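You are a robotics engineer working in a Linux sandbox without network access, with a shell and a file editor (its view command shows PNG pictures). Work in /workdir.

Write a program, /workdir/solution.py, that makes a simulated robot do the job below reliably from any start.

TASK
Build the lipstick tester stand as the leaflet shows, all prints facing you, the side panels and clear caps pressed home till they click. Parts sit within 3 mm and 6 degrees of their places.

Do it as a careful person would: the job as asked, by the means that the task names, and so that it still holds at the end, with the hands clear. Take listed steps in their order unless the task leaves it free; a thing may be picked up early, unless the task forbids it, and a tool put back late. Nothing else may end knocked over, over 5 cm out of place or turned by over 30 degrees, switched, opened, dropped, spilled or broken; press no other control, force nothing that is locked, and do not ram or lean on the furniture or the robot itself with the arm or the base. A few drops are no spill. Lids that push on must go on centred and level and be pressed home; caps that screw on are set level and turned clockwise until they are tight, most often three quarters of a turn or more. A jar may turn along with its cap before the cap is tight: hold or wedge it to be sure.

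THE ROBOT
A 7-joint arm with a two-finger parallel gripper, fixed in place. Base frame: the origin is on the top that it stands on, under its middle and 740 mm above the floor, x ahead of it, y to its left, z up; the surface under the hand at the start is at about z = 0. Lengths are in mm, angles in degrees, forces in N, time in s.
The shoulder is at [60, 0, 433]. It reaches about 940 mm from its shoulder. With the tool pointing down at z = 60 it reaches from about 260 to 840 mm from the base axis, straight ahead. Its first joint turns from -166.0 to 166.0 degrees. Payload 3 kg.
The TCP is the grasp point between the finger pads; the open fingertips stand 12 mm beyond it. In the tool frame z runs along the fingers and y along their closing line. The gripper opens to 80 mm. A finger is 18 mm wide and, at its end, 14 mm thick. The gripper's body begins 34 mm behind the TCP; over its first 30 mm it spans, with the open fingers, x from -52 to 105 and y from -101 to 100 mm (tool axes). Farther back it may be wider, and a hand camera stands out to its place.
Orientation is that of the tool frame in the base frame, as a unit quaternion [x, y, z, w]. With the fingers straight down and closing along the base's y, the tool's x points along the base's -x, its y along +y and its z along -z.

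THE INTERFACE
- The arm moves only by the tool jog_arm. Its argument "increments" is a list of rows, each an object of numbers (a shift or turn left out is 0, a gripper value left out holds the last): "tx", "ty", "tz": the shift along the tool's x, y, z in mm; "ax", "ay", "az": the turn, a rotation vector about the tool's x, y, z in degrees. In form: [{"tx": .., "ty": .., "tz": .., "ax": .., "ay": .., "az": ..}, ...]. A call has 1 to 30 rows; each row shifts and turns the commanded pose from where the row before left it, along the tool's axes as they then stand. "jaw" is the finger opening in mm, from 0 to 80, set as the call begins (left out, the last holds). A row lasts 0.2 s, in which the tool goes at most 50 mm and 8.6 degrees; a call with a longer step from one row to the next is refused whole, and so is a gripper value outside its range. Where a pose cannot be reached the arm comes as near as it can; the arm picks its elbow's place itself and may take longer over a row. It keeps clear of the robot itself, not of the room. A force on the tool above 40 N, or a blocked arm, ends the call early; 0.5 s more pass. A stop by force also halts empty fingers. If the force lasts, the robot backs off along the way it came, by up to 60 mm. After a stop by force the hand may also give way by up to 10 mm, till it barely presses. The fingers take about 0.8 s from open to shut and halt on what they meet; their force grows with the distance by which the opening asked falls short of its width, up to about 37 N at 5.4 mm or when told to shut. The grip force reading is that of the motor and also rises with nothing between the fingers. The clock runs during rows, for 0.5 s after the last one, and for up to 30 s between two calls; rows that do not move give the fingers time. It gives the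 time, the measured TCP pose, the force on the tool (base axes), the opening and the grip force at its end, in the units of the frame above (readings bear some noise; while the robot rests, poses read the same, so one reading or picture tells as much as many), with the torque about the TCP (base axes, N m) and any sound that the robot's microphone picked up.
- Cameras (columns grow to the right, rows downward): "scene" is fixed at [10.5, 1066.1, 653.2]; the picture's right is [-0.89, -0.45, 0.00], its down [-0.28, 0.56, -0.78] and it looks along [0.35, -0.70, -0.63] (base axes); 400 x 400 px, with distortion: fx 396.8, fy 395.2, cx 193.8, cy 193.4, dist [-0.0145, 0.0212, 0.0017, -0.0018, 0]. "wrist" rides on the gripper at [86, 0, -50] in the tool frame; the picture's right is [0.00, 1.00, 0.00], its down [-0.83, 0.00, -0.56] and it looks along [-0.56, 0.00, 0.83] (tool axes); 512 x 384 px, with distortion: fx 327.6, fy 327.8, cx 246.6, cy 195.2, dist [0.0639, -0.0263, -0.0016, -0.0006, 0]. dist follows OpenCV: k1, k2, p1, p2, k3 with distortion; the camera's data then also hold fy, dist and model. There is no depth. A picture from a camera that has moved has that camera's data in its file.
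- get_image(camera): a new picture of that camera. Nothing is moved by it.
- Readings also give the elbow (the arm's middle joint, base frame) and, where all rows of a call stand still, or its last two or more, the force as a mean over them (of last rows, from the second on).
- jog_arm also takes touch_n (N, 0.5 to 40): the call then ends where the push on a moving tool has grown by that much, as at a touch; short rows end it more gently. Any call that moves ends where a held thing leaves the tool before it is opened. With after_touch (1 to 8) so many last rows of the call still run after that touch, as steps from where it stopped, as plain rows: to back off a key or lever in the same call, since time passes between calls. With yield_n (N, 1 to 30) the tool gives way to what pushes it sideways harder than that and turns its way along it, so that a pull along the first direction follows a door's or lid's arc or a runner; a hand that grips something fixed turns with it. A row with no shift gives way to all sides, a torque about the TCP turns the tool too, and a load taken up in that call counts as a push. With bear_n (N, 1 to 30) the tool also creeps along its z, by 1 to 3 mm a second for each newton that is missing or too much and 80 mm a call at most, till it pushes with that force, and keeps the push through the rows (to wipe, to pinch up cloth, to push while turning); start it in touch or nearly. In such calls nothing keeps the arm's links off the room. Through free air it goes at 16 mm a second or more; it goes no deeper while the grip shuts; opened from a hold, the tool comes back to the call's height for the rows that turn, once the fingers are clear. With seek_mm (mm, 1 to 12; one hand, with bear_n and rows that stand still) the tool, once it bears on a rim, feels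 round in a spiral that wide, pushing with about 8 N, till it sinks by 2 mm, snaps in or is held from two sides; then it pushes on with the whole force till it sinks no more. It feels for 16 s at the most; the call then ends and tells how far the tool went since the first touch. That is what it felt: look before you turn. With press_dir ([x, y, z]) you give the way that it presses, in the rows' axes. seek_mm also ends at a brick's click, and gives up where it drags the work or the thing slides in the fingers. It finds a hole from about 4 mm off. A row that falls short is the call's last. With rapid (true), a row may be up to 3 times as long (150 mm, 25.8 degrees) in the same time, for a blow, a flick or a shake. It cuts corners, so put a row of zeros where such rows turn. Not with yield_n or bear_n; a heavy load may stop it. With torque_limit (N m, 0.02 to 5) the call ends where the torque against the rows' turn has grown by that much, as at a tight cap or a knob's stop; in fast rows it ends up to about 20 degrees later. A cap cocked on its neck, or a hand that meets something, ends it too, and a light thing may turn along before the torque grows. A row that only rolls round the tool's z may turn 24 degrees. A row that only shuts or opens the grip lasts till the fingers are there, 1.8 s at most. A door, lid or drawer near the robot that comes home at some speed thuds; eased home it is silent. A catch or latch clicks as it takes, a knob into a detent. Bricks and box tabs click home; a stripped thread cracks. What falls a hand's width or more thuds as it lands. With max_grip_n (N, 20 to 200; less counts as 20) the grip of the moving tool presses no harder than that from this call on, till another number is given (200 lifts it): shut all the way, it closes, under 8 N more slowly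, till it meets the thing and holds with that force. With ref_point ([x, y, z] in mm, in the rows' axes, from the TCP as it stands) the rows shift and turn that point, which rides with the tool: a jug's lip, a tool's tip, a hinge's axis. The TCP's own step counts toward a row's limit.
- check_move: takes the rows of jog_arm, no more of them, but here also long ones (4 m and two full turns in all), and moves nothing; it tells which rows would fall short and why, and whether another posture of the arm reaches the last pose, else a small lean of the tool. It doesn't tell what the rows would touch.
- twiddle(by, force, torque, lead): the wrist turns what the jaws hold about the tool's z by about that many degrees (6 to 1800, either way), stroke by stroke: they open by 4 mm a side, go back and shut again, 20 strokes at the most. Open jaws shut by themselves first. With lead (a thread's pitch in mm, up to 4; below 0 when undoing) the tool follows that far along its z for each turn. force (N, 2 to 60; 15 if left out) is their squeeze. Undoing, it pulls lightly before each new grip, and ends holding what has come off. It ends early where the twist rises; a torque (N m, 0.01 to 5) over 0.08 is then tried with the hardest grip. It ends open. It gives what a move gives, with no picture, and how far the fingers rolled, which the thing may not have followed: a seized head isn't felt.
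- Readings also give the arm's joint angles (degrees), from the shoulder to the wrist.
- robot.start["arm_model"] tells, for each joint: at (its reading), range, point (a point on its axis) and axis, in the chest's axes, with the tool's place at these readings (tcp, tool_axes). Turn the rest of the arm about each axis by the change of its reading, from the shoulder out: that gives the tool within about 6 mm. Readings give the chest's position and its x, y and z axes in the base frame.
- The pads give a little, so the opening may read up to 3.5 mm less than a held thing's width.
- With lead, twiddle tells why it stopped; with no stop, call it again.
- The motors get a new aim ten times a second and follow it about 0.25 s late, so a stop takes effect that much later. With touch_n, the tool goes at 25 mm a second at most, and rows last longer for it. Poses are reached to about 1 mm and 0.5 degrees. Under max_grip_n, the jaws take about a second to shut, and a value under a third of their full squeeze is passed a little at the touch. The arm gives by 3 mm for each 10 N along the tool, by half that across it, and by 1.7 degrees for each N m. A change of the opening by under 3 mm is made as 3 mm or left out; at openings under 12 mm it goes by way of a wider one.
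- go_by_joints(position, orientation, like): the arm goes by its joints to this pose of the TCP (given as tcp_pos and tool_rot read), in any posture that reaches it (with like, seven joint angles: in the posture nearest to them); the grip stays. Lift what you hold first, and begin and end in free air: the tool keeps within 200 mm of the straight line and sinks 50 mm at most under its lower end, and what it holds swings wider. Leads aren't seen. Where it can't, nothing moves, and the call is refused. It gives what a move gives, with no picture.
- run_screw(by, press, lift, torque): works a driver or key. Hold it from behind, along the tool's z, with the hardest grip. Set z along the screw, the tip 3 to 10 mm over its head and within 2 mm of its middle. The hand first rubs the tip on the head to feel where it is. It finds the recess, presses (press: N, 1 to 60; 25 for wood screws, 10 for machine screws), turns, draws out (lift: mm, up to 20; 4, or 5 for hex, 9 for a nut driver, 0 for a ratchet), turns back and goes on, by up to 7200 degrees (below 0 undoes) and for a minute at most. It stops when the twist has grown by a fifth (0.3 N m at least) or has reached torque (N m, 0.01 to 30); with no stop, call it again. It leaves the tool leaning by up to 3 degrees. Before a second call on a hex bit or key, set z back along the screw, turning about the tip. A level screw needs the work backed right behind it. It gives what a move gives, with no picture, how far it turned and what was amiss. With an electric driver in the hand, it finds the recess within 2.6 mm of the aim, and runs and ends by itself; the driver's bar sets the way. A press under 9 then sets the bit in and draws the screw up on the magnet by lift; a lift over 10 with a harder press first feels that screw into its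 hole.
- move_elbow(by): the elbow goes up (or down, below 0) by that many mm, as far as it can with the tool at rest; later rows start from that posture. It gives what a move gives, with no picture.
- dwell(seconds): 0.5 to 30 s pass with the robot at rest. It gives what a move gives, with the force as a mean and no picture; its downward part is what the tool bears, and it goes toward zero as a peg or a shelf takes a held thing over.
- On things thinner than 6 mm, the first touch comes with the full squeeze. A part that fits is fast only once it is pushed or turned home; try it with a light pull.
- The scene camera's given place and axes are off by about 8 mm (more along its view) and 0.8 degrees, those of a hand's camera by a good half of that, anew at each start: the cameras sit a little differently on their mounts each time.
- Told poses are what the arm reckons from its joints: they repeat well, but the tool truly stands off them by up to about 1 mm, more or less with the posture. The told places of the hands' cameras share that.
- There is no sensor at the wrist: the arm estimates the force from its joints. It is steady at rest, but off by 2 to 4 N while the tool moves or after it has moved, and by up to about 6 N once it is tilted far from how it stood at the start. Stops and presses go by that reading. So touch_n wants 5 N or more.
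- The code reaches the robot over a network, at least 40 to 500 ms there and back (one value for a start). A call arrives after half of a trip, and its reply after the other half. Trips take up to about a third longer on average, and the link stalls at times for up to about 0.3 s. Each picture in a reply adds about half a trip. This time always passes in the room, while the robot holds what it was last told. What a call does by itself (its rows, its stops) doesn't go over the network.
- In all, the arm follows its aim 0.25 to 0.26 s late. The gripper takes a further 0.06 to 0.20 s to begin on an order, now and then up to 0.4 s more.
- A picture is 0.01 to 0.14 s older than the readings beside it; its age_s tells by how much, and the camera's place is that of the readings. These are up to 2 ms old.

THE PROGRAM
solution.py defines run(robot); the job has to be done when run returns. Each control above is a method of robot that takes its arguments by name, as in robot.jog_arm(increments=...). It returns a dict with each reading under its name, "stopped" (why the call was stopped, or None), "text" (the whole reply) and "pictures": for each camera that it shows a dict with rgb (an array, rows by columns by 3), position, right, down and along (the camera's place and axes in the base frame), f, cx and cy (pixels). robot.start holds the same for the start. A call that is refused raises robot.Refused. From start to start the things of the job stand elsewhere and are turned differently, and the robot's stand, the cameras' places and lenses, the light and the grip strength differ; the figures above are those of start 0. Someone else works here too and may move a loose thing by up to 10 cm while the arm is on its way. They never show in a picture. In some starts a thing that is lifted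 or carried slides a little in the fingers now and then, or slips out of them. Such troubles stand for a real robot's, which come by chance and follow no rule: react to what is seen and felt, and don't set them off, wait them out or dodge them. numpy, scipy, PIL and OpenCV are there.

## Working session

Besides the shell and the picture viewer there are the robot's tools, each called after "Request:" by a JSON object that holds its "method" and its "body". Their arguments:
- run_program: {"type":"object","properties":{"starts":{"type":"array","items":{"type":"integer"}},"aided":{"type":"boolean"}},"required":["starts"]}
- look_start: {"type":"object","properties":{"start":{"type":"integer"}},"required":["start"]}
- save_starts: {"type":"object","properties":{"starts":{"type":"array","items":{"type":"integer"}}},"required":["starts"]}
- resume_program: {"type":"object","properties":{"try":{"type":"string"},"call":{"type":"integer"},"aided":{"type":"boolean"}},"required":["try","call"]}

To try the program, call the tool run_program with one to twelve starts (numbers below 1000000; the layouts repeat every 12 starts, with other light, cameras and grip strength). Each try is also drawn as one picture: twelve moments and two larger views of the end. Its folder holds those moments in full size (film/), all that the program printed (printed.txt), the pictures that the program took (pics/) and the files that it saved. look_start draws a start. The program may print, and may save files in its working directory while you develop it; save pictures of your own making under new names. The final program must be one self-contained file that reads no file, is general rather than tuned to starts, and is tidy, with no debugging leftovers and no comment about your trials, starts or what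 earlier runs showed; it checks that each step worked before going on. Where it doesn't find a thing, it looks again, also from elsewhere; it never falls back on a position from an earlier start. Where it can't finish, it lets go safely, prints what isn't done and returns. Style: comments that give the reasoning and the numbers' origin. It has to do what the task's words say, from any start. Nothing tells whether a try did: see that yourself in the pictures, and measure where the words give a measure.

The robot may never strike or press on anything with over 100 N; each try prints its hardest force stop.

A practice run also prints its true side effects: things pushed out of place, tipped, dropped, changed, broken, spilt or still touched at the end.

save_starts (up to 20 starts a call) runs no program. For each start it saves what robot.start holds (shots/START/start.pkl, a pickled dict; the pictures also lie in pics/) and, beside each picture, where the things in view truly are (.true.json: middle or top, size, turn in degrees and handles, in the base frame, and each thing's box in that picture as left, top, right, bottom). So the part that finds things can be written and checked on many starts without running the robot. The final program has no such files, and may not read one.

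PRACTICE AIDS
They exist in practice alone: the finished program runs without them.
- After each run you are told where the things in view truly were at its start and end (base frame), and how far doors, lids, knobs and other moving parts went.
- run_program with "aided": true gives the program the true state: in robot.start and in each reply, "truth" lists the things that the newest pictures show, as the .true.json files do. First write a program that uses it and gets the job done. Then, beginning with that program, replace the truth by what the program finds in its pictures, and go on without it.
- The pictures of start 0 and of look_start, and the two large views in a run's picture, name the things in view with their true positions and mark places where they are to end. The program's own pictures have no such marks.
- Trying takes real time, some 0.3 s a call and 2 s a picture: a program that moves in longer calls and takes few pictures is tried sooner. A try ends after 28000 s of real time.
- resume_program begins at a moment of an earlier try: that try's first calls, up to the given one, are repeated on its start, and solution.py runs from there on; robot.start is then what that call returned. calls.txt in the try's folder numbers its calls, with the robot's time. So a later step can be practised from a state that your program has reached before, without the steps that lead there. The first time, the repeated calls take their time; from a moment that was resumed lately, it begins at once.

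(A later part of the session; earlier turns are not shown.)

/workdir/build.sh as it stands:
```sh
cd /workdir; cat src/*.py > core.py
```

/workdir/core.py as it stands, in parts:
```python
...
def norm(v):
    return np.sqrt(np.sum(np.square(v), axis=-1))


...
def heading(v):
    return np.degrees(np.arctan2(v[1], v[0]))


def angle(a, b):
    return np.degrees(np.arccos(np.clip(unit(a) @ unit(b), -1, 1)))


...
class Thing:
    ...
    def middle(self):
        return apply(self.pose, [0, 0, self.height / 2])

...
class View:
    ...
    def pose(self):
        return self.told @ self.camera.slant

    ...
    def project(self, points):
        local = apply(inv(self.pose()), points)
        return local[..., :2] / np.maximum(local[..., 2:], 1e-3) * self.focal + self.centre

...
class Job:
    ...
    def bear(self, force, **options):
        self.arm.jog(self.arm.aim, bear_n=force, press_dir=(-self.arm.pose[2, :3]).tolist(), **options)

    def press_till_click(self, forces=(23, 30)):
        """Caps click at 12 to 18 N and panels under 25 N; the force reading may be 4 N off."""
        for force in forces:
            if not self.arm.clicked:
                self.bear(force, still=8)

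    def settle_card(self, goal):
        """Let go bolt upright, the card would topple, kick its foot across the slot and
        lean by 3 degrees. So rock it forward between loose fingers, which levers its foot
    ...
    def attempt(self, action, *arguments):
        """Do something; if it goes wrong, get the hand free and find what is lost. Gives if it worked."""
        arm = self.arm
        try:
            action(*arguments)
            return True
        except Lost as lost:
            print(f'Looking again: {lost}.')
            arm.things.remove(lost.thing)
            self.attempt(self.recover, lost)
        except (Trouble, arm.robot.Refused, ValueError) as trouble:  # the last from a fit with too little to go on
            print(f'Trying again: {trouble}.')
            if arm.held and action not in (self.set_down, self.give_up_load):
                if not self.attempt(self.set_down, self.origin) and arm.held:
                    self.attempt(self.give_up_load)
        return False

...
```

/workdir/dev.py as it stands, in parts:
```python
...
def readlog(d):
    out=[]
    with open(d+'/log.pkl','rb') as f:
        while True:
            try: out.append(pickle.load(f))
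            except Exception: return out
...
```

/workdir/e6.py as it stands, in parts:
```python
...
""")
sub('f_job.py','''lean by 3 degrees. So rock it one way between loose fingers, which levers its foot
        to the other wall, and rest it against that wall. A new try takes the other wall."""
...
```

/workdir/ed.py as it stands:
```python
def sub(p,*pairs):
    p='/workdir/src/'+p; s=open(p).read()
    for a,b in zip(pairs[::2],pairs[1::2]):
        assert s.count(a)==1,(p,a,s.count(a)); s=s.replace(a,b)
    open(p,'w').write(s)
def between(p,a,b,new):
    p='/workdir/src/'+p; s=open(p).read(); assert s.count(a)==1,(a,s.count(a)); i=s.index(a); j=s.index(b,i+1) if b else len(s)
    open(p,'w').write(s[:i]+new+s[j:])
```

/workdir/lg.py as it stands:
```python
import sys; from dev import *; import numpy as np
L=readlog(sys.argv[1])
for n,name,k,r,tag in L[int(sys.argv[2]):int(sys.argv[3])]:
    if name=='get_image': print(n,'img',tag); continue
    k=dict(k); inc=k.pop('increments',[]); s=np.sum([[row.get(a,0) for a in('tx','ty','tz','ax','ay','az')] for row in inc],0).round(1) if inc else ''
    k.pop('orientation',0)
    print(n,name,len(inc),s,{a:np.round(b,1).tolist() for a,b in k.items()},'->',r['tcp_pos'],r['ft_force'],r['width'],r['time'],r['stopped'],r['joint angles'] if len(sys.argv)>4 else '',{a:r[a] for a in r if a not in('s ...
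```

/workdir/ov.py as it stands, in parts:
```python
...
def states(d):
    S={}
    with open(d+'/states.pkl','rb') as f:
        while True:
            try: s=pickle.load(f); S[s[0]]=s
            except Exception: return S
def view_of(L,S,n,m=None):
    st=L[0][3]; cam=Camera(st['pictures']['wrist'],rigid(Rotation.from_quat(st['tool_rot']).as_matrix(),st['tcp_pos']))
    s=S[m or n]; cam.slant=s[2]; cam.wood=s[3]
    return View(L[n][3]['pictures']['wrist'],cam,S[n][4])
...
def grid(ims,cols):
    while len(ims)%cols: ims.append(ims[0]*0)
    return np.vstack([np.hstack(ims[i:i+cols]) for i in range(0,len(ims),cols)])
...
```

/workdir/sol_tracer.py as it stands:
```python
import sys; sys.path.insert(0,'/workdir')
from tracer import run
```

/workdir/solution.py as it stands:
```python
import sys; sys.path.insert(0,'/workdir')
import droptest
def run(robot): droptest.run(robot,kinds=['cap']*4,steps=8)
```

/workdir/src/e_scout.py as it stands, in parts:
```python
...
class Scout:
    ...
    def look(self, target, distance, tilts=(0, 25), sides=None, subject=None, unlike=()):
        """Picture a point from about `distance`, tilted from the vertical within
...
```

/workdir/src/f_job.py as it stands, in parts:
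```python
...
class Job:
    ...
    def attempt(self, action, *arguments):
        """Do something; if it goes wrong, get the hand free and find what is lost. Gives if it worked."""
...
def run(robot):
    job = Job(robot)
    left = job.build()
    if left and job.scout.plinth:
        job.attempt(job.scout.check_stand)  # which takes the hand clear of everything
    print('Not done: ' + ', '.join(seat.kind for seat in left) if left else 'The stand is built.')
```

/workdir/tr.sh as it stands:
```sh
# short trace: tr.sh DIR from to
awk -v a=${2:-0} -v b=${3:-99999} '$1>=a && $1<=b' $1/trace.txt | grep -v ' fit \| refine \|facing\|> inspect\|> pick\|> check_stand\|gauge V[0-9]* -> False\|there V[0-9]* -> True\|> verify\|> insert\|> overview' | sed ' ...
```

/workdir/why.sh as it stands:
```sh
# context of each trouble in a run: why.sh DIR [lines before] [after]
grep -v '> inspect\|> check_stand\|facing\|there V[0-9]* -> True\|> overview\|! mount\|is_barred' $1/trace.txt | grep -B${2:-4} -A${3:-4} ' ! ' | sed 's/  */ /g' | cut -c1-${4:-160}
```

```bash
cd /workdir; python lg.py runs/054_start397 680 686 | cut -c1-260; python lg.py runs/054_start397 736 741 | cut -c1-260; python - <<'E'
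import dev
L=dev.readlog('runs/054_start205')
for e in L:
    s=e[3].get('stopped')
    if s and 'as much as' not in s: print(e[0],e[1],s,e[3]['ft_force'],e[3]['tcp_pos'])
E
```

```text
680 img 
681 jog_arm 3 [-52.9  38.2  -9.2 -13.2  -5.3  -1.3] {} -> [654.5, 91.8, 201.1] [1.8, -1.2, -0.5] 32.4 1130.2 None  {}
682 jog_arm 2 [0. 0. 0. 0. 0. 0.] {'jaw': 0.0, 'max_grip_n': 20} -> [654.8, 92.7, 201.4] [1.3, -0.3, -0.3] 0.0 1132.5 None  {}
683 jog_arm 16 [ 0.  0. 38.  0.  0.  0.] {'touch_n': 5} -> [655.4, 92.4, 167.8] [0.5, 0.0, 2.1] 0.0 1136.4 stopped in row 16: the force on the tool changed by as much as was asked; the commanded pose now lies on the row's line, as far along as the tool got  {'
684 jog_arm 9 [0. 0. 0. 0. 0. 0.] {'bear_n': 23, 'press_dir': [-0.0, 0.0, 1.0]} -> [657.8, 92.9, 166.0] [-0.9, -0.4, 22.6] 0.0 1138.8 None  {'heard': 'snap'}
685 jog_arm 2 [  1.2  -2.5 -35.5   0.5  -0.   -0. ] {} -> [651.3, 92.2, 189.0] [0.6, 0.1, 0.7] 0.0 1139.8 None  {}
736 img 
737 jog_arm 4 [-12.8 -59.4  20.5 -11.9 -15.3   8.4] {} -> [578.4, 16.3, 201.3] [1.6, 0.0, -0.8] 32.0 1229.9 None  {}
738 jog_arm 2 [-0.  0.  0.  0.  0.  0.] {'jaw': 0.0, 'max_grip_n': 20} -> [578.3, 16.6, 201.1] [1.4, 0.3, -0.7] 0.0 1232.3 None  {}
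739 jog_arm 16 [-0.  0. 38.  0.  0.  0.] {'touch_n': 5} -> [578.8, 16.7, 167.9] [1.6, -0.5, 1.9] 0.0 1236.1 stopped in row 16: the force on the tool changed by as much as was asked; the commanded pose now lies on the row's line, as far along as the tool got  {
740 jog_arm 2 [  0.4  -0.1 -33.6   0.2   0.1   0.1] {} -> [577.8, 16.5, 201.7] [1.2, 0.8, 0.3] 0.0 1237.1 None  {}
137 jog_arm stopped in row 3: the force on the tool passed its limit at 40 N (the readings are from after the stop); the commanded pose is now the measured one [-1.2, -0.6, 0.8] [535.3, 1.7, 65.6]
```

```bash
cd /workdir; python lg.py runs/054_start205 130 146 | sed 's/stopped in row \([0-9]*\): the force on the tool changed.*got/TOUCH\1/' | cut -c1-220; sh tr.sh runs/054_start205 110 150; python - <<'E'
import dev
L=dev.readlog('runs/054_start397'); print(L[739][3]['text'])
E
```

```text
130 jog_arm 2 [  3.5   0.  -19.7   0.    0.    0. ] {} -> [355.3, -55.4, 93.0] [1.8, 0.1, 0.3] 5.2 256.3 None  {}
131 jog_arm 1 [  3.8   0.1 -19.2  -0.2   0.1   0. ] {} -> [355.0, -55.3, 112.4] [0.8, 1.0, -0.7] 5.2 261.7 None  {}
132 go_by_joints 0  {'position': [456.7, 76.2, 163.0], 'like': [4.2, 13.3, 4.9, 149.2, 32.3, 26.7, 27.3]} -> [456.5, 75.7, 162.9] [2.4, 0.0, 0.1] 5.2 263.9 None  {}
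133 go_by_joints 0  {'position': [535.9, 1.4, 100.4], 'like': [1.6, 30.5, -1.4, 133.2, 19.1, 24.5, 27.5]} -> [535.7, 2.4, 100.9] [0.9, -0.6, 0.7] 5.2 266.2 None  {}
134 jog_arm 1 [ 0. -0. -0.  0.  0.  0.] {} -> [535.6, 2.2, 100.7] [0.9, -0.5, 0.7] 5.2 267.2 None  {}
135 img 
136 jog_arm 17 [-7.1  0.  40.4  0.   0.   0. ] {'touch_n': 5} -> [535.8, 2.0, 66.7] [1.9, -0.3, 0.9] 5.2 271.6 TOUCH16"}
137 jog_arm 9 [-0.  0.  0.  0.  0.  0.] {'bear_n': 23, 'press_dir': [-0.2, -0.0, 1.0]} -> [535.3, 1.7, 65.6] [-1.2, -0.6, 0.8] 5.2 272.9 stopped in row 3: the force on the tool passed its limit at 40 N (the readings are 
138 jog_arm 2 [-0. -0. -0.  0.  0.  0.] {'jaw': 17.2} -> [536.2, 1.3, 65.5] [0.7, 0.4, 1.4] 17.4 274.3 None  {'stops so far': '1, the hardest at 40 N'}
139 jog_arm 3 [  5.2   0.5 -34.5   0.2   0.3   0.1] {} -> [536.8, 1.9, 100.6] [-0.1, 0.3, -0.2] 17.4 275.8 None  {'stops so far': '1, the hardest at 40 N'}
140 jog_arm 5 [  39.9    8.  -125.2   -7.9   10.5   -6.1] {} -> [532.3, 6.3, 232.4] [2.9, 0.0, 0.7] 17.4 277.9 None  {'stops so far': '1, the hardest at 40 N'}
141 img 
142 go_by_joints 0  {'position': [445.1, 318.6, 164.3], 'like': [36.2, 40.4, 0.0, 100.5, 8.8, 82.2, 61.3]} -> [445.2, 318.1, 164.3] [0.7, -0.1, -0.3] 17.4 281.7 None  {'stops so far': '1, the hardest at 40 N'}
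143 jog_arm 1 [-0.  0.  0.  0.  0.  0.] {} -> [445.1, 318.2, 164.3] [0.7, -0.1, -0.2] 17.4 282.7 None  {'stops so far': '1, the hardest at 40 N'}
144 img 
145 go_by_joints 0  {'position': [435.4, 278.1, 169.3], 'like': [31.1, 29.4, 0.5, 118.3, 15.1, 65.9, 25.3]} -> [435.7, 277.9, 169.0] [0.4, 0.5, 2.1] 17.4 286.9 None  {'stops so far': '1, the hardest at 40 N'}
 112 223 62 > mount seat:panel(66,-12) 0
 120 238 67 plan panel(349.3 -49.3 16.0 y-136.6) (529.5 7.8 8.0 y-135.1) 35 [] 9 -> [way(c1.0 grasp(0 9 57 lean10 c0.2) yaw-47 tilt10 o18) (529.5 7.8 
 136 272 74 feel_in (535.9 1.4 65.4 y134.9 t170.0) 12 -> [1.27 True]
 141 278 75 > clear_back 
 141 278 75 > mount seat:white(-28,-40) 0
 149 292 78 plan white(382.7 232.2 0.0 y-17.9) (577.3 94.3 34.0 y-135.1) 45 [] 9 -> [way(c1.9 grasp(0 0 16 lean10 c0.2) yaw162 tilt10 o46) (577.3 94.3
time: 1236.1
tcp_pos: [578.8, 16.7, 167.9]
tool_rot: [-0.131, 0.991, 0.002, 0.001]
ft_force: [1.6, -0.5, 1.9]
torque: [0.15, 0.25, -0.11]
width: 0.0
finger_force: 0.1
joint angles: [-0.2, 22.9, 1.8, 133.0, -1.2, 24.0, -12.5]
elbow: [259.0, 1.9, 692.0]
joints allow a turn about the tool's z of: [170.0, -240.0]
chest position: [0.1, -0.0, 433.1]
chest axes: [[1.0, 0.0, 0.0], [0.0, 1.0, 0.0], [0.0, 0.0, 1.0]]
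heard: snap
stopped in row 16: the force on the tool changed by as much as was asked; the commanded pose now lies on the row's line, as far along as the tool got
```

```bash
cd /workdir; cat > /tmp/e.py <<'E'
from ed import *
sub('f_job.py','''        """Caps click at 12 to 18 N and panels under 25 N; the force reading may be 4 N off."""
        for force in forces:
            if not self.arm.clicked:
                self.bear(force, still=8)
''','''        """Caps click at 12 to 18 N and panels under 25 N; the force reading may be 4 N off.
        One push is always given, since a cap can click a millimetre short of home."""
        for force in forces:
            self.bear(force, still=8)
            if self.arm.clicked:
                break
''','''        except (Trouble, arm.robot.Refused, ValueError) as trouble:  # the last from a fit with too little to go on
''','''        except (Trouble, arm.robot.Refused, ValueError, IndexError) as trouble:  # the last two from empty pictures
''')
E
PYTHONPATH=. python /tmp/e.py; sh build.sh; ls runs/054_start397 runs/054_start397/film; awk 'length>120' core.py
```

```text
runs/054_start397:
calls.txt
film
film.png
log.pkl
pics
printed.txt
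refused.txt
solution.py
states.pkl
trace.txt

runs/054_start397/film:
00_0s.png
01_54s.png
02_114s.png
03_182s.png
04_287s.png
05_400s.png
06_622s.png
07_812s.png
08_1000s.png
09_1232s.png
10_1443s.png
11_1722s.png
            elif thing.askew or thing.kind in ('panel', 'card'):  # one view can't tell a lean, nor much along a thin part
```

View /workdir/runs/054_start397/film.png

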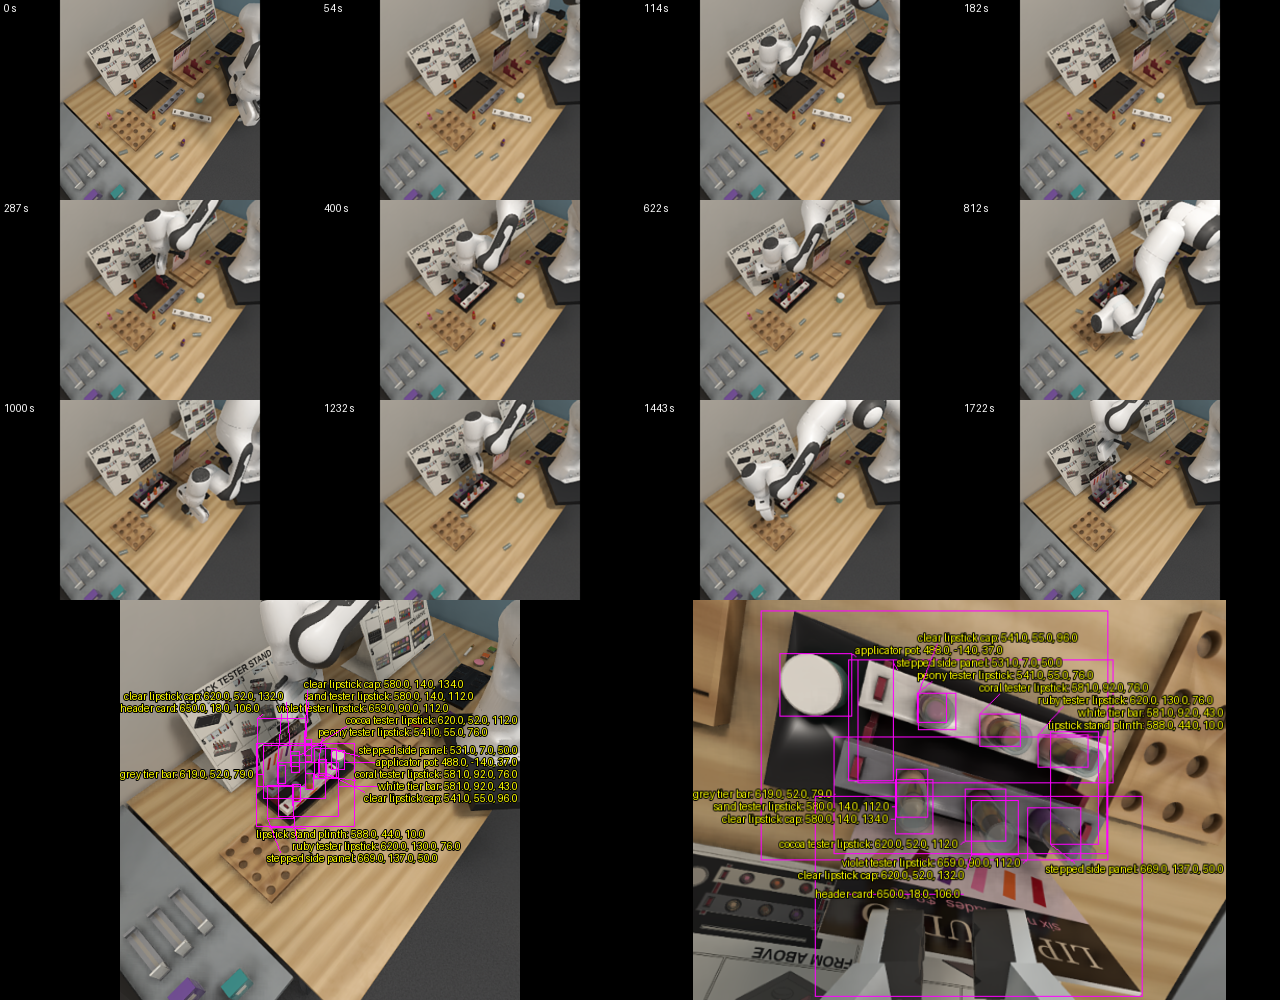

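```bash
cd /workdir; cat > t54.py <<'E'
import ov,dev,cv2,glob,numpy as np
from core import *
rows=[]
for kind in('pot','ruby','panel'):
    ims=[]
    for d in sorted(glob.glob('runs/054_*'))[:4]:
        L=dev.readlog(d); S=ov.states(d); c=[]
        for n in sorted(S):
            for k,p in S[n][1]:
                if k==kind:
                    t=Thing(k,p); e=np.array(L[n][3]['pictures']['wrist']['position'])-t.middle()
                    if norm(e)<330 and angle(e,Z)>30: c.append((norm(e),n,t,heading(e)))
        used=[]
        for dist,n,t,h in sorted(c,key=lambda a:a[0]):
            if any(abs((h-u+180)%360-180)<70 for u in used): continue
            v=ov.view_of(L,S,n); x,y=v.project(t.middle()).round().astype(int); r=int(48*330/dist)
            if 30<x<480 and 30<y<270:
                used.append(h); ims.append(cv2.resize(np.pad(v.rgb.astype(np.uint8),((r,r),(r,r),(0,0)))[y:y+2*r,x:x+2*r],(180,180),interpolation=cv2.INTER_CUBIC))
    rows+= (ims+[ims[0]*0]*8)[:8]
cv2.imwrite('v/a.png',ov.grid(rows,8)[...,::-1])
E
python t54.py
```

```text
(no output)
```

View /workdir/v/a.png

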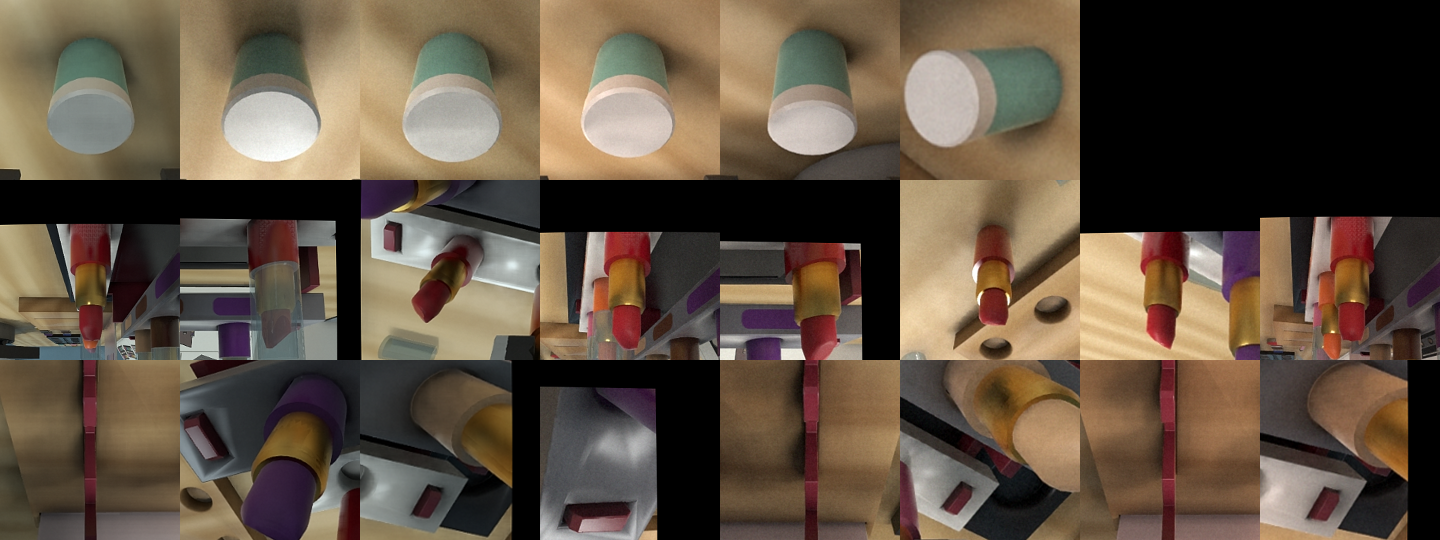

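```bash
cd /workdir; cat > /tmp/e.py <<'E'
from ed import *
sub('f_job.py','''    if left and job.scout.plinth:
        job.attempt(job.scout.check_stand)  # which takes the hand clear of everything
''','''    if job.scout.plinth:
        job.attempt(job.scout.stand_back)
''',"""            elif thing.askew or thing.kind in ('panel', 'card'):  # one view can't tell a lean, nor much along a thin part
""","""            elif thing.askew or thing.kind in ('panel', 'card'):  # one view says too little of these
""")
s=open('src/e_scout.py').read()
s+='''
    def stand_back(self):
        """Take the hand well clear of everything, to where it sees the stand's front."""
        self.look(self.plinth.middle() + 70 * Z, 400, (25, 35), [heading(-self.plinth.pose[:, 1])])
'''
open('src/e_scout.py','w').write(s)
E
PYTHONPATH=. python /tmp/e.py; sh build.sh; cp sol_tracer.py solution.py
```

```text
(no output)
```

Request:
{"method": "run_program", "body": {"starts": [72,73,74,75,76,77,78,79]}}

```text
start 72: the program ran to its end; ended at 1133 s after 715 calls; force stops 0; side effects: none; picture: runs/055_start72/film.png
truly, at the start (base frame, mm): lipstick stand plinth middle [381.0, 347.0, 10.0], turned -90.0 degrees; white tier bar middle [198.0, 327.0, 9.0], turned -88.0 degrees; ruby tester lipstick middle [164.0, 555.0, 38.0], turned 131.0 degrees; coral tester lipstick middle [135.0, 652.0, 38.0], turned 151.0 degrees; peony tester lipstick middle [482.0, 523.0, 38.0], turned -24.0 degrees; grey tier bar middle [255.0, 350.0, 9.0], turned -90.0 degrees; violet tester lipstick middle [76.0, 707.0, 38.0], turned 88.0 degrees; cocoa tester lipstick middle [434.0, 535.0, 38.0], turned 35.0 degrees; sand tester lipstick middle [280.0, 711.0, 38.0],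 turned -133.0 degrees; header card middle [383.0, 53.0, 104.0], turned -91.0 degrees; applicator pot middle [141.0, 489.0, 27.0], turned 25.0 degrees; stepped side panel middle [277.0, 96.0, 58.0], turned -91.0 degrees; stepped side panel middle [275.0, 16.0, 58.0], turned -91.0 degrees; clear lipstick cap middle [130.0, 401.0, 11.0], turned 172.0 degrees; clear lipstick cap middle [482.0, 402.0, 11.0], turned -71.0 degrees; clear lipstick cap middle [534.0, 572.0, 11.0], turned -161.0 degrees
truly, at the end (base frame, mm): lipstick stand plinth middle [380.0, 346.0, 10.0], turned -90.0 degrees; white tier bar middle [340.0, 375.0, 43.0], turned -90.0 degrees; ruby tester lipstick middle [341.0, 430.0, 76.0], turned -27.0 degrees; coral tester lipstick middle [340.0, 375.0, 76.0], turned -146.0 degrees; peony tester lipstick middle [341.0, 321.0, 76.0], turned -174.0 degrees; grey tier bar middle [397.0, 375.0, 79.0], turned -90.0 degrees; violet tester lipstick middle [397.0, 430.0, 112.0], turned -38.0 degrees; cocoa tester lipstick middle [397.0, 375.0, 112.0], turned -39.0 degrees; sand tester lipstick middle [397.0, 320.0, 112.0], turned 115.0 degrees; header card middle [442.0, 376.0, 106.0], turned -90.0 degrees; applicator pot middle [354.0, 235.0, 37.0], turned 129.0 degrees; stepped side panel middle [369.0, 280.0, 50.0], turned -90.0 degrees; stepped side panel middle [368.0, 470.0, 50.0], turned -90.0 degrees; clear lipstick cap middle [397.0, 430.0, 132.0], turned 30.0 degrees; clear lipstick cap middle [397.0, 375.0, 132.0], turned -15.0 degrees; clear lipstick cap middle [340.0, 375.0, 96.0], turned 153.0 degrees
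413 Looking again: the cap is not where it should be.
715 The stand is built.
calls 715 time 1133.2 cpu 214
plinth (379.8 346.2 -0.0 y-89.9)

start 73: the program ran to its end; ended at 1233 s after 697 calls; force stops 0; side effects: none; picture: runs/055_start73/film.png
truly, at the start (base frame, mm): lipstick stand plinth middle [585.0, 46.0, 10.0], turned -135.0 degrees; white tier bar middle [383.0, 232.0, 9.0], turned -18.0 degrees; ruby tester lipstick middle [594.0, 228.0, 38.0], turned 79.0 degrees; coral tester lipstick middle [700.0, -1.0, 38.0], turned -9.0 degrees; peony tester lipstick middle [836.0, 217.0, 38.0], turned -93.0 degrees; grey tier bar middle [480.0, 121.0, 9.0], turned -135.0 degrees; violet tester lipstick middle [457.0, 391.0, 38.0], turned -144.0 degrees; cocoa tester lipstick middle [492.0, 296.0, 38.0], turned -35.0 degrees; sand tester lipstick middle [885.0, 266.0, 38.0], turned -69.0 degrees; header card middle [394.0, -154.0, 104.0], turned -136.0 degrees; applicator pot middle [316.0, 126.0, 27.0], turned 99.0 degrees; stepped side panel middle [350.0, -49.0, 58.0], turned -136.0 degrees; stepped side panel middle [292.0, -104.0, 58.0], turned -136.0 degrees; clear lipstick cap middle [548.0, 260.0, 11.0], turned 43.0 degrees; clear lipstick cap middle [505.0, 451.0, 11.0], turned -152.0 degrees; clear lipstick cap middle [579.0, 435.0, 11.0], turned -147.0 degrees
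truly, at the end (base frame, mm): lipstick stand plinth middle [585.0, 46.0, 10.0], turned -135.0 degrees; white tier bar middle [577.0, 95.0, 43.0], turned -135.0 degrees; ruby tester lipstick middle [617.0, 134.0, 76.0], turned 80.0 degrees; coral tester lipstick middle [578.0, 95.0, 76.0], turned -13.0 degrees; peony tester lipstick middle [539.0, 56.0, 76.0], turned -112.0 degrees; grey tier bar middle [617.0, 55.0, 79.0], turned -135.0 degrees; violet tester lipstick middle [656.0, 94.0, 112.0], turned -148.0 degrees; cocoa tester lipstick middle [618.0, 55.0, 112.0], turned 6.0 degrees; sand tester lipstick middle [579.0, 16.0, 112.0], turned 31.0 degrees; header card middle [649.0, 23.0, 106.0], turned -135.0 degrees; applicator pot middle [488.0, -14.0, 37.0], turned 52.0 degrees; stepped side panel middle [530.0, 8.0, 50.0], turned -135.0 degrees; stepped side panel middle [664.0, 142.0, 50.0], turned -135.0 degrees; clear lipstick cap middle [618.0, 55.0, 132.0], turned -44.0 degrees; clear lipstick cap middle [579.0, 16.0, 132.0], turned -57.0 degrees; clear lipstick cap middle [617.0, 134.0, 96.0], turned 48.0 degrees
514 Looking again: the cap is not where it should be.
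697 The stand is built.
calls 697 time 1233.0 cpu 226
plinth (586.2 47.1 -0.0 y-134.9)

start 74: the program ran to its end; ended at 1318 s after 761 calls; force stops 0; side effects: none; picture: runs/055_start74/film.png
truly, at the start (base frame, mm): lipstick stand plinth middle [597.0, 91.0, 10.0], turned -141.0 degrees; white tier bar middle [460.0, 253.0, 9.0], turned -132.0 degrees; ruby tester lipstick middle [469.0, 470.0, 38.0], turned 7.0 degrees; coral tester lipstick middle [890.0, 231.0, 38.0], turned -159.0 degrees; peony tester lipstick middle [796.0, 230.0, 38.0], turned -130.0 degrees; grey tier bar middle [525.0, 202.0, 9.0], turned -130.0 degrees; violet tester lipstick middle [840.0, 273.0, 38.0], turned 134.0 degrees; cocoa tester lipstick middle [803.0, 179.0, 38.0], turned 31.0 degrees; sand tester lipstick middle [398.0, 314.0, 38.0], turned -55.0 degrees; header card middle [431.0, -134.0, 104.0], turned -137.0 degrees; applicator pot middle [323.0, 251.0, 27.0], turned 19.0 degrees; stepped side panel middle [388.0, -28.0, 58.0], turned -137.0 degrees; stepped side panel middle [329.0, -82.0, 58.0], turned -137.0 degrees; clear lipstick cap middle [546.0, 507.0, 11.0], turned 82.0 degrees; clear lipstick cap middle [612.0, 320.0, 11.0], turned 153.0 degrees; clear lipstick cap middle [619.0, 526.0, 11.0], turned -122.0 degrees
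truly, at the end (base frame, mm): lipstick stand plinth middle [597.0, 91.0, 10.0], turned -141.0 degrees; white tier bar middle [595.0, 140.0, 43.0], turned -141.0 degrees; ruby tester lipstick middle [638.0, 175.0, 76.0], turned -162.0 degrees; coral tester lipstick middle [595.0, 140.0, 76.0], turned 173.0 degrees; peony tester lipstick middle [552.0, 106.0, 76.0], turned 69.0 degrees; grey tier bar middle [630.0, 97.0, 79.0], turned -141.0 degrees; violet tester lipstick middle [673.0, 131.0, 112.0], turned -51.0 degrees; cocoa tester lipstick middle [631.0, 96.0, 112.0], turned -105.0 degrees; sand tester lipstick middle [588.0, 62.0, 112.0], turned -145.0 degrees; header card middle [658.0, 62.0, 106.0], turned -141.0 degrees; applicator pot middle [493.0, 41.0, 37.0], turned -104.0 degrees; stepped side panel middle [538.0, 58.0, 50.0], turned -141.0 degrees; stepped side panel middle [685.0, 179.0, 50.0], turned -141.0 degrees; clear lipstick cap middle [588.0, 62.0, 132.0], turned -50.0 degrees; clear lipstick cap middle [631.0, 96.0, 132.0], turned -80.0 degrees; clear lipstick cap middle [638.0, 175.0, 96.0], turned 37.0 degrees
109 Trying again: a move was refused (it found no way there; nothing moved).
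729 Trying again: the card does not sit well.
761 The stand is built.
calls 761 time 1317.8 cpu 224
plinth (597.1 90.8 -0.0 y-140.8)

start 75: the program ran to its end; ended at 1111 s after 716 calls; force stops 0; side effects: none; picture: runs/055_start75/film.png
truly, at the start (base frame, mm): lipstick stand plinth middle [349.0, -391.0, 10.0], turned -180.0 degrees; white tier bar middle [331.0, -165.0, 9.0], turned 175.0 degrees; ruby tester lipstick middle [713.0, -215.0, 38.0], turned 89.0 degrees; coral tester lipstick middle [485.0, -237.0, 38.0], turned 149.0 degrees; peony tester lipstick middle [546.0, -178.0, 38.0], turned 90.0 degrees; grey tier bar middle [308.0, -252.0, 9.0], turned 178.0 degrees; violet tester lipstick middle [622.0, -468.0, 38.0], turned -132.0 degrees; cocoa tester lipstick middle [686.0, -534.0, 38.0], turned 87.0 degrees; sand tester lipstick middle [490.0, -123.0, 38.0], turned 171.0 degrees; header card middle [78.0, -364.0, 104.0], turned 179.0 degrees; stepped side panel middle [119.0, -258.0, 58.0], turned 179.0 degrees; stepped side panel middle [39.0, -257.0, 58.0], turned 179.0 degrees; clear lipstick cap middle [732.0, -314.0, 11.0], turned -35.0 degrees; clear lipstick cap middle [541.0, -460.0, 11.0], turned 16.0 degrees; clear lipstick cap middle [613.0, -119.0, 11.0], turned 46.0 degrees; clear lipstick cap middle [691.0, -483.0, 11.0], turned 2.0 degrees
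truly, at the end (base frame, mm): lipstick stand plinth middle [349.0, -391.0, 10.0], turned -180.0 degrees; white tier bar middle [378.0, -350.0, 43.0], turned -180.0 degrees; ruby tester lipstick middle [433.0, -351.0, 76.0], turned -137.0 degrees; coral tester lipstick middle [378.0, -350.0, 76.0], turned -105.0 degrees; peony tester lipstick middle [324.0, -351.0, 76.0], turned -121.0 degrees; grey tier bar middle [378.0, -408.0, 79.0], turned -180.0 degrees; violet tester lipstick middle [434.0, -408.0, 112.0], turned 9.0 degrees; cocoa tester lipstick middle [378.0, -408.0, 112.0], turned -110.0 degrees; sand tester lipstick middle [324.0, -408.0, 112.0], turned 48.0 degrees; header card middle [379.0, -453.0, 106.0], turned -180.0 degrees; applicator pot middle [238.0, -365.0, 37.0], turned -120.0 degrees; stepped side panel middle [283.0, -380.0, 50.0], turned -180.0 degrees; stepped side panel middle [473.0, -378.0, 50.0], turned -180.0 degrees; clear lipstick cap middle [378.0, -350.0, 96.0], turned 103.0 degrees; clear lipstick cap middle [324.0, -408.0, 132.0], turned -88.0 degrees; clear lipstick cap middle [378.0, -408.0, 132.0], turned -90.0 degrees
684 Trying again: the card does not sit well.
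716 The stand is built.
calls 716 time 1111.0 cpu 191
plinth (349.6 -390.3 -0.0 y-179.6)

start 76: the program ran to its end; ended at 1122 s after 688 calls; force stops 0; side effects: none; picture: runs/055_start76/film.png
truly, at the start (base frame, mm): lipstick stand plinth middle [578.0, 38.0, 10.0], turned -134.0 degrees; white tier bar middle [427.0, 191.0, 9.0], turned 50.0 degrees; ruby tester lipstick middle [776.0, 395.0, 38.0], turned 45.0 degrees; coral tester lipstick middle [904.0, 127.0, 38.0], turned -152.0 degrees; peony tester lipstick middle [835.0, 325.0, 38.0], turned -70.0 degrees; grey tier bar middle [319.0, 219.0, 9.0], turned 50.0 degrees; violet tester lipstick middle [387.0, 38.0, 38.0], turned 37.0 degrees; cocoa tester lipstick middle [525.0, 436.0, 38.0], turned -82.0 degrees; sand tester lipstick middle [436.0, 325.0, 38.0], turned 1.0 degrees; header card middle [437.0, -203.0, 104.0], turned -137.0 degrees; applicator pot middle [256.0, 36.0, 27.0], turned -1.0 degrees; stepped side panel middle [394.0, -97.0, 58.0], turned -137.0 degrees; stepped side panel middle [335.0, -152.0, 58.0], turned -137.0 degrees; clear lipstick cap middle [582.0, 463.0, 11.0], turned -26.0 degrees; clear lipstick cap middle [653.0, 447.0, 11.0], turned -137.0 degrees; clear lipstick cap middle [530.0, 201.0, 11.0], turned -143.0 degrees
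truly, at the end (base frame, mm): lipstick stand plinth middle [578.0, 39.0, 10.0], turned -134.0 degrees; white tier bar middle [569.0, 87.0, 43.0], turned -134.0 degrees; ruby tester lipstick middle [608.0, 127.0, 76.0], turned -30.0 degrees; coral tester lipstick middle [570.0, 87.0, 76.0], turned -158.0 degrees; peony tester lipstick middle [532.0, 48.0, 76.0], turned -124.0 degrees; grey tier bar middle [610.0, 48.0, 79.0], turned -134.0 degrees; violet tester lipstick middle [649.0, 87.0, 112.0], turned 37.0 degrees; cocoa tester lipstick middle [610.0, 48.0, 112.0], turned -95.0 degrees; sand tester lipstick middle [572.0, 9.0, 112.0], turned 0.0 degrees; header card middle [642.0, 16.0, 106.0], turned -134.0 degrees; applicator pot middle [481.0, -23.0, 37.0], turned -130.0 degrees; stepped side panel middle [523.0, -1.0, 50.0], turned -134.0 degrees; stepped side panel middle [655.0, 136.0, 50.0], turned -134.0 degrees; clear lipstick cap middle [608.0, 127.0, 96.0], turned 61.0 degrees; clear lipstick cap middle [570.0, 87.0, 96.0], turned 126.0 degrees; clear lipstick cap middle [649.0, 87.0, 132.0], turned 16.0 degrees
578 Looking again: the cap is not where it should be.
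688 The stand is built.
calls 688 time 1122.1 cpu 190
plinth (577.5 38.9 -0.0 y-134.1)

start 77: the program ran to its end; ended at 1179 s after 738 calls; force stops 0; side effects: none; picture: runs/055_start77/film.png
truly, at the start (base frame, mm): lipstick stand plinth middle [409.0, 342.0, 10.0], turned -94.0 degrees; white tier bar middle [127.0, 394.0, 9.0], turned -141.0 degrees; ruby tester lipstick middle [473.0, 538.0, 38.0], turned -27.0 degrees; coral tester lipstick middle [555.0, 627.0, 38.0], turned -56.0 degrees; peony tester lipstick middle [359.0, 718.0, 38.0], turned -172.0 degrees; grey tier bar middle [269.0, 364.0, 9.0], turned -91.0 degrees; violet tester lipstick middle [480.0, 693.0, 38.0], turned -4.0 degrees; cocoa tester lipstick middle [204.0, 510.0, 38.0], turned -68.0 degrees; sand tester lipstick middle [511.0, 634.0, 38.0], turned 22.0 degrees; header card middle [432.0, 70.0, 104.0], turned -83.0 degrees; applicator pot middle [172.0, 248.0, 27.0], turned 54.0 degrees; stepped side panel middle [321.0, 97.0, 58.0], turned -83.0 degrees; stepped side panel middle [331.0, 17.0, 58.0], turned -83.0 degrees; clear lipstick cap middle [424.0, 577.0, 11.0], turned 95.0 degrees; clear lipstick cap middle [215.0, 732.0, 11.0], turned 85.0 degrees; clear lipstick cap middle [269.0, 714.0, 11.0], turned 53.0 degrees
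truly, at the end (base frame, mm): lipstick stand plinth middle [407.0, 339.0, 10.0], turned -94.0 degrees; white tier bar middle [369.0, 371.0, 43.0], turned -94.0 degrees; ruby tester lipstick middle [373.0, 426.0, 76.0], turned 144.0 degrees; coral tester lipstick middle [369.0, 371.0, 76.0], turned -34.0 degrees; peony tester lipstick middle [364.0, 316.0, 76.0], turned 168.0 degrees; grey tier bar middle [425.0, 366.0, 79.0], turned -94.0 degrees; violet tester lipstick middle [430.0, 421.0, 112.0], turned -158.0 degrees; cocoa tester lipstick middle [426.0, 367.0, 112.0], turned -120.0 degrees; sand tester lipstick middle [422.0, 312.0, 112.0], turned -119.0 degrees; header card middle [470.0, 362.0, 106.0], turned -94.0 degrees; applicator pot middle [371.0, 229.0, 37.0], turned 50.0 degrees; stepped side panel middle [390.0, 273.0, 50.0], turned -94.0 degrees; stepped side panel middle [404.0, 463.0, 50.0], turned -94.0 degrees; clear lipstick cap middle [422.0, 312.0, 132.0], turned -4.0 degrees; clear lipstick cap middle [369.0, 371.0, 96.0], turned -154.0 degrees; clear lipstick cap middle [373.0, 426.0, 96.0], turned 40.0 degrees
77 Looking again: the panel is not where it should be.
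637 Looking again: the cap is not where it should be.
738 The stand is built.
calls 738 time 1179.2 cpu 195
plinth (406.8 337.7 -0.0 y-94.3)

start 78: the program ran to its end; ended at 1094 s after 607 calls; force stops 0; side effects: none; picture: runs/055_start78/film.png
truly, at the start (base frame, mm): lipstick stand plinth middle [500.0, 33.0, 10.0], turned -135.0 degrees; white tier bar middle [398.0, 180.0, 9.0], turned -139.0 degrees; ruby tester lipstick middle [248.0, 182.0, 38.0], turned -3.0 degrees; coral tester lipstick middle [680.0, 154.0, 38.0], turned 99.0 degrees; peony tester lipstick middle [851.0, 152.0, 38.0], turned 9.0 degrees; grey tier bar middle [421.0, 121.0, 9.0], turned 44.0 degrees; violet tester lipstick middle [803.0, 226.0, 38.0], turned 98.0 degrees; cocoa tester lipstick middle [727.0, 331.0, 38.0], turned -37.0 degrees; sand tester lipstick middle [744.0, 214.0, 38.0], turned -45.0 degrees; header card middle [325.0, -186.0, 104.0], turned -140.0 degrees; applicator pot middle [210.0, 53.0, 27.0], turned 3.0 degrees; stepped side panel middle [287.0, -78.0, 58.0], turned -140.0 degrees; stepped side panel middle [226.0, -130.0, 58.0], turned -140.0 degrees; clear lipstick cap middle [364.0, 347.0, 11.0], turned -21.0 degrees; clear lipstick cap middle [546.0, 488.0, 11.0], turned -132.0 degrees; clear lipstick cap middle [430.0, 430.0, 11.0], turned -56.0 degrees
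truly, at the end (base frame, mm): lipstick stand plinth middle [500.0, 33.0, 10.0], turned -135.0 degrees; white tier bar middle [492.0, 82.0, 43.0], turned -135.0 degrees; ruby tester lipstick middle [531.0, 121.0, 76.0], turned 55.0 degrees; coral tester lipstick middle [492.0, 83.0, 76.0], turned -81.0 degrees; peony tester lipstick middle [453.0, 44.0, 76.0], turned -6.0 degrees; grey tier bar middle [532.0, 42.0, 79.0], turned -135.0 degrees; violet tester lipstick middle [571.0, 81.0, 112.0], turned -90.0 degrees; cocoa tester lipstick middle [532.0, 42.0, 112.0], turned 138.0 degrees; sand tester lipstick middle [493.0, 3.0, 112.0], turned 135.0 degrees; header card middle [563.0, 10.0, 106.0], turned -135.0 degrees; applicator pot middle [402.0, -27.0, 37.0], turned -150.0 degrees; stepped side panel middle [444.0, -5.0, 50.0], turned -135.0 degrees; stepped side panel middle [578.0, 129.0, 50.0], turned -135.0 degrees; clear lipstick cap middle [532.0, 42.0, 132.0], turned 137.0 degrees; clear lipstick cap middle [492.0, 83.0, 96.0], turned 150.0 degrees; clear lipstick cap middle [493.0, 3.0, 132.0], turned -77.0 degrees
607 The stand is built.
calls 607 time 1093.7 cpu 170
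plinth (498.9 34.0 -0.0 y-134.9)

start 79: the program ran to its end; ended at 1072 s after 675 calls; force stops 0; side effects: none; picture: runs/055_start79/film.png
truly, at the start (base frame, mm): lipstick stand plinth middle [334.0, -370.0, 10.0], turned -180.0 degrees; white tier bar middle [363.0, -180.0, 9.0], turned 177.0 degrees; ruby tester lipstick middle [716.0, -413.0, 38.0], turned 45.0 degrees; coral tester lipstick middle [505.0, -468.0, 38.0], turned 179.0 degrees; peony tester lipstick middle [665.0, -546.0, 38.0], turned 161.0 degrees; grey tier bar middle [338.0, -258.0, 9.0], turned 179.0 degrees; violet tester lipstick middle [706.0, -140.0, 38.0], turned -160.0 degrees; cocoa tester lipstick middle [728.0, -191.0, 38.0], turned 140.0 degrees; sand tester lipstick middle [464.0, -108.0, 38.0], turned -170.0 degrees; header card middle [43.0, -389.0, 104.0], turned 180.0 degrees; stepped side panel middle [3.0, -282.0, 58.0], turned 180.0 degrees; clear lipstick cap middle [262.0, -129.0, 11.0], turned -170.0 degrees; clear lipstick cap middle [725.0, -337.0, 11.0], turned 113.0 degrees; clear lipstick cap middle [614.0, -81.0, 11.0], turned 132.0 degrees; clear lipstick cap middle [424.0, -53.0, 11.0], turned -44.0 degrees; clear lipstick cap middle [596.0, -529.0, 11.0], turned 4.0 degrees
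truly, at the end (base frame, mm): lipstick stand plinth middle [334.0, -370.0, 10.0], turned -180.0 degrees; white tier bar middle [363.0, -330.0, 43.0], turned -180.0 degrees; ruby tester lipstick middle [418.0, -330.0, 76.0], turned 164.0 degrees; coral tester lipstick middle [363.0, -330.0, 76.0], turned -40.0 degrees; peony tester lipstick middle [308.0, -331.0, 76.0], turned 118.0 degrees; grey tier bar middle [363.0, -386.0, 79.0], turned -180.0 degrees; violet tester lipstick middle [418.0, -387.0, 112.0], turned 131.0 degrees; cocoa tester lipstick middle [363.0, -387.0, 112.0], turned -152.0 degrees; sand tester lipstick middle [308.0, -387.0, 112.0], turned 147.0 degrees; header card middle [362.0, -431.0, 106.0], turned -180.0 degrees; applicator pot middle [222.0, -344.0, 37.0], turned -140.0 degrees; stepped side panel middle [267.0, -358.0, 50.0], turned -180.0 degrees; stepped side panel middle [457.0, -358.0, 50.0], turned -180.0 degrees; clear lipstick cap middle [418.0, -387.0, 132.0], turned -30.0 degrees; clear lipstick cap middle [308.0, -331.0, 96.0], turned 152.0 degrees; clear lipstick cap middle [308.0, -387.0, 132.0], turned -119.0 degrees
675 The stand is built.
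calls 675 time 1071.4 cpu 186
plinth (334.0 -369.8 -0.0 y-179.9)
```

```bash
cd /workdir; for s in 72 73 74 76 77; do echo == $s; sh why.sh runs/055_start$s 2 2 150 | grep -v "^--" | sed 's/\[V[^]]*\] arr//' | head -14; done; cat runs/055_start74/refused.txt | cut -c1-260 | head -5; wc -l runs/055*/refused.txt
```

```text
== 72
 409 632 130 refine cap(31.0 467.2 10.3 top>120 t90) [V409] -> 0.11 now cap(26.9 466.4 10.3 top>123 t90)
 413 637 131 refine cap(31.0 467.2 10.3 top>120 t90) [V409 V413] -> 0.12 now cap(26.4 466.5 10.3 top>123 t90)
 413 637 131 ! inspect Lost the cap is not where it should be
 414 638 131 > find_again cap [[20.1, 486.2, 10.4]]
 427 654 135 search cap  True -> [cap(11.7 462.3 10.4 top>101 t90) 0.39]
 623 994 196 refine plinth(379.9 346.1 -0.0 y-89.8) [V623] -> 0.62 now plinth(380.2 346.0 -0.0 y-90.0)
 623 994 196 > press cap(396.5 374.6 110.0 y-89.9)
 630 1008 196 ! press Lost the cap is not where it should be
 634 1012 197 refine cap(11.9 462.5 10.4 top>101 t90) [V634] -> 0.42 now cap(12.5 462.5 10.4 top>101 t90)
 634 1012 197 refine pot(140.3 489.7 0.0 y90.3) [V3 V5 V8 V11 V14 V17] -> 0.54 now pot(140.3 489.6 0.0 y90.3)
== 73
 505 897 172 > pick cap(807.0 169.1 10.4 top>156 t90) way(c2.0 grasp(3 0 22 lean90 c2.0) yaw-24 tilt0 o33) [V505]
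 514 914 174 refine cap(807.0 169.1 10.4 top>156 t90) [V514] -> 0.02 now cap(806.3 169.4 10.4 top>157 t90)
 514 914 174 ! pick Lost the cap is not where it should be
 515 916 174 > find_again cap [[786.9, 177.8, 10.3]]
 527 932 177 search cap  True -> [cap(795.3 135.0 10.3 top>-109 t90) 0.35]
 584 1038 191 refine plinth(586.4 46.7 -0.0 y-134.9) [V584] -> 0.63 now plinth(586.2 46.2 -0.0 y-134.9)
 584 1038 191 > press cap(578.4 94.5 74.0 y-134.9)
 590 1050 192 ! press Lost the cap is not where it should be
 595 1058 195 refine cap(795.3 135.0 10.3 top>-109 t90) [V595] -> 0.39 now cap(794.9 132.6 10.3 top>-109 t90)
 599 1064 196 refine cap(794.9 132.6 10.3 top>-109 t90) [V595 V599] -> 0.31 now cap(794.9 132.8 10.3 top>-110 t90)
== 74
 97 170 48 refine panel(328.7 -82.8 16.0 y-137.2) [V86 V91 V97] -> 0.33 now panel(328.6 -82.7 16.0 y-137.2)
 101 176 48 > insert seat:panel(-124,-12)
 109 198 64 ! insert Trouble a move was refused (it found no way there; nothing moved)
 109 198 64 > set_down (328.6 -82.7 16.0 y-137.2)
 114 207 65 feel_in (334.7 -89.3 74.9 y132.8 t160.0) 10.00 -> [-0.56 True]
 729 1274 219 refine plinth(597.2 90.8 -0.0 y-140.8) [V729] -> 0.51 now plinth(596.7 90.7 -0.0 y-140.8)
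 729 1274 219 fit card(657.5 62.7 6.0 y-140.9 t1.9) 0.53
 729 1274 219 ! verify Trouble the card does not sit well
 729 1274 219 > mount seat:card(-28,60) 1
 732 1277 220 refine card(657.5 62.7 6.0 y-140.9 t1.9) [V732] -> 0.63 now card(659.6 60.4 9.7 y-140.6)
== 76
 575 949 166 refine cap(482.9 428.3 10.3 top>120 t90) [V575] -> 0.04 now cap(481.5 427.4 10.3 top>120 t90)
 578 951 167 refine cap(482.9 428.3 10.3 top>120 t90) [V575 V578] -> 0.04 now cap(481.5 427.7 10.3 top>120 t90)
 578 951 167 ! inspect Lost the cap is not where it should be
 579 952 167 > find_again cap [[471.9, 447.3, 10.4]]
 590 967 170 search cap  True -> [cap(441.1 454.4 10.4 top>-59 t90) 0.42]
 596 977 171 refine plinth(577.2 38.8 -0.0 y-134.1) [V596] -> 0.73 now plinth(577.4 39.0 -0.0 y-134.1)
 596 977 171 > press cap(531.2 48.0 74.0 y-134.1)
 601 987 171 ! press Lost the cap is not where it should be
 606 993 173 refine cap(441.1 454.4 10.4 top>-59 t90) [V606] -> 0.46 now cap(441.1 455.1 10.4 top>-60 t90)
 606 993 173 refine cap(463.3 417.3 10.4 top>120 t90) [V606] -> 0.45 now cap(463.3 417.3 10.4 top>120 t90)
== 77
 73 118 39 refine panel(330.0 17.1 16.0 y-82.8) [V73] -> 0.36 now panel(330.3 17.6 16.0 y-83.4)
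 73 118 39 refine panel(330.3 17.6 16.0 y-83.4) [V58 V64 V73] -> 0.41 now panel(330.0 17.5 16.0 y-83.3)
 77 124 39 ! pick Lost the panel is not where it should be
 78 125 39 > find_again panel [[338.7, 18.5, 83.0] [338.9, 18.6, 73.0]]
 92 148 47 search panel  True -> [panel(329.8 17.6 16.0 y-83.4) 0.42]
 632 1024 176 refine cap(111.9 399.1 10.3 top>90 t90) [V632] -> 0.06 now cap(109.9 399.2 10.3 top>89 t90)
 637 1031 178 refine cap(111.9 399.1 10.3 top>90 t90) [V632 V637] -> 0.05 now cap(109.8 399.3 10.3 top>90 t90)
 637 1031 178 ! inspect Lost the cap is not where it should be
 638 1032 178 > find_again cap [[111.9, 421.0, 10.4]]
 650 1047 181 search cap  True -> [cap(132.3 440.7 10.4 top>-91 t90) 0.52]
 653 1051 181 refine plinth(406.5 338.4 -0.0 y-94.3) [V653] -> 0.65 now plinth(406.7 337.7 -0.0 y-94.3)
 653 1051 181 > press cap(365.3 315.6 74.0 y-94.3)
 658 1062 182 ! press Lost the cap is not where it should be
 661 1064 182 refine cap(132.3 440.7 10.4 top>-91 t90) [V661] -> 0.52 now cap(131.8 440.8 10.4 top>-91 t90)
REFUSED go_by_joints [334.5, -89.2, 114.6] [-18.3, 16.7, -2.7, 157.3, -146.3, 14.6, -187.8] {'position': [276.4, -81.6, 232.0], 'like': [-66.6, -24.5, 42.1, 171.0, -139.9, -11.0, -206.0]} it found no way there; nothing moved
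REFUSED go_by_joints [332.5, -67.3, 198.9] [-43.4, -3.9, 20.3, 164.2, -141.7, 1.7, -198.4] {'position': [276.4, -81.6, 232.0], 'like': [-66.6, -24.5, 42.1, 171.0, -139.9, -11.0, -206.0]} it found no way there; nothing moved
REFUSED go_by_joints [311.0, -70.8, 222.4] [-56.0, -14.0, 32.9, 167.1, -142.7, -4.9, -199.5] {'position': [276.4, -81.6, 232.0], 'like': [-66.6, -24.5, 42.1, 171.0, -139.9, -11.0, -206.0]} it found no way there; nothing moved
REFUSED go_by_joints [295.1, -76.3, 228.9] [-60.3, -18.7, 36.5, 168.8, -142.9, -7.8, -201.1] {'position': [276.4, -81.6, 232.0], 'like': [-66.6, -24.5, 42.1, 171.0, -139.9, -11.0, -206.0]} it found no way there; nothing moved
REFUSED go_by_joints [295.1, -76.3, 228.9] [-60.3, -18.7, 36.5, 168.8, -142.9, -7.8, -201.1] {'position': [334.7, -89.3, 109.9], 'like': [-21.8, 17.7, 0.4, 157.0, -145.6, 15.5, -189.1]} it found no way there; nothing moved
   1 runs/055_start72/refused.txt
   0 runs/055_start73/refused.txt
   5 runs/055_start74/refused.txt
   2 runs/055_start75/refused.txt
   1 runs/055_start76/refused.txt
   0 runs/055_start77/refused.txt
   0 runs/055_start78/refused.txt
   0 runs/055_start79/refused.txt
   9 total
```

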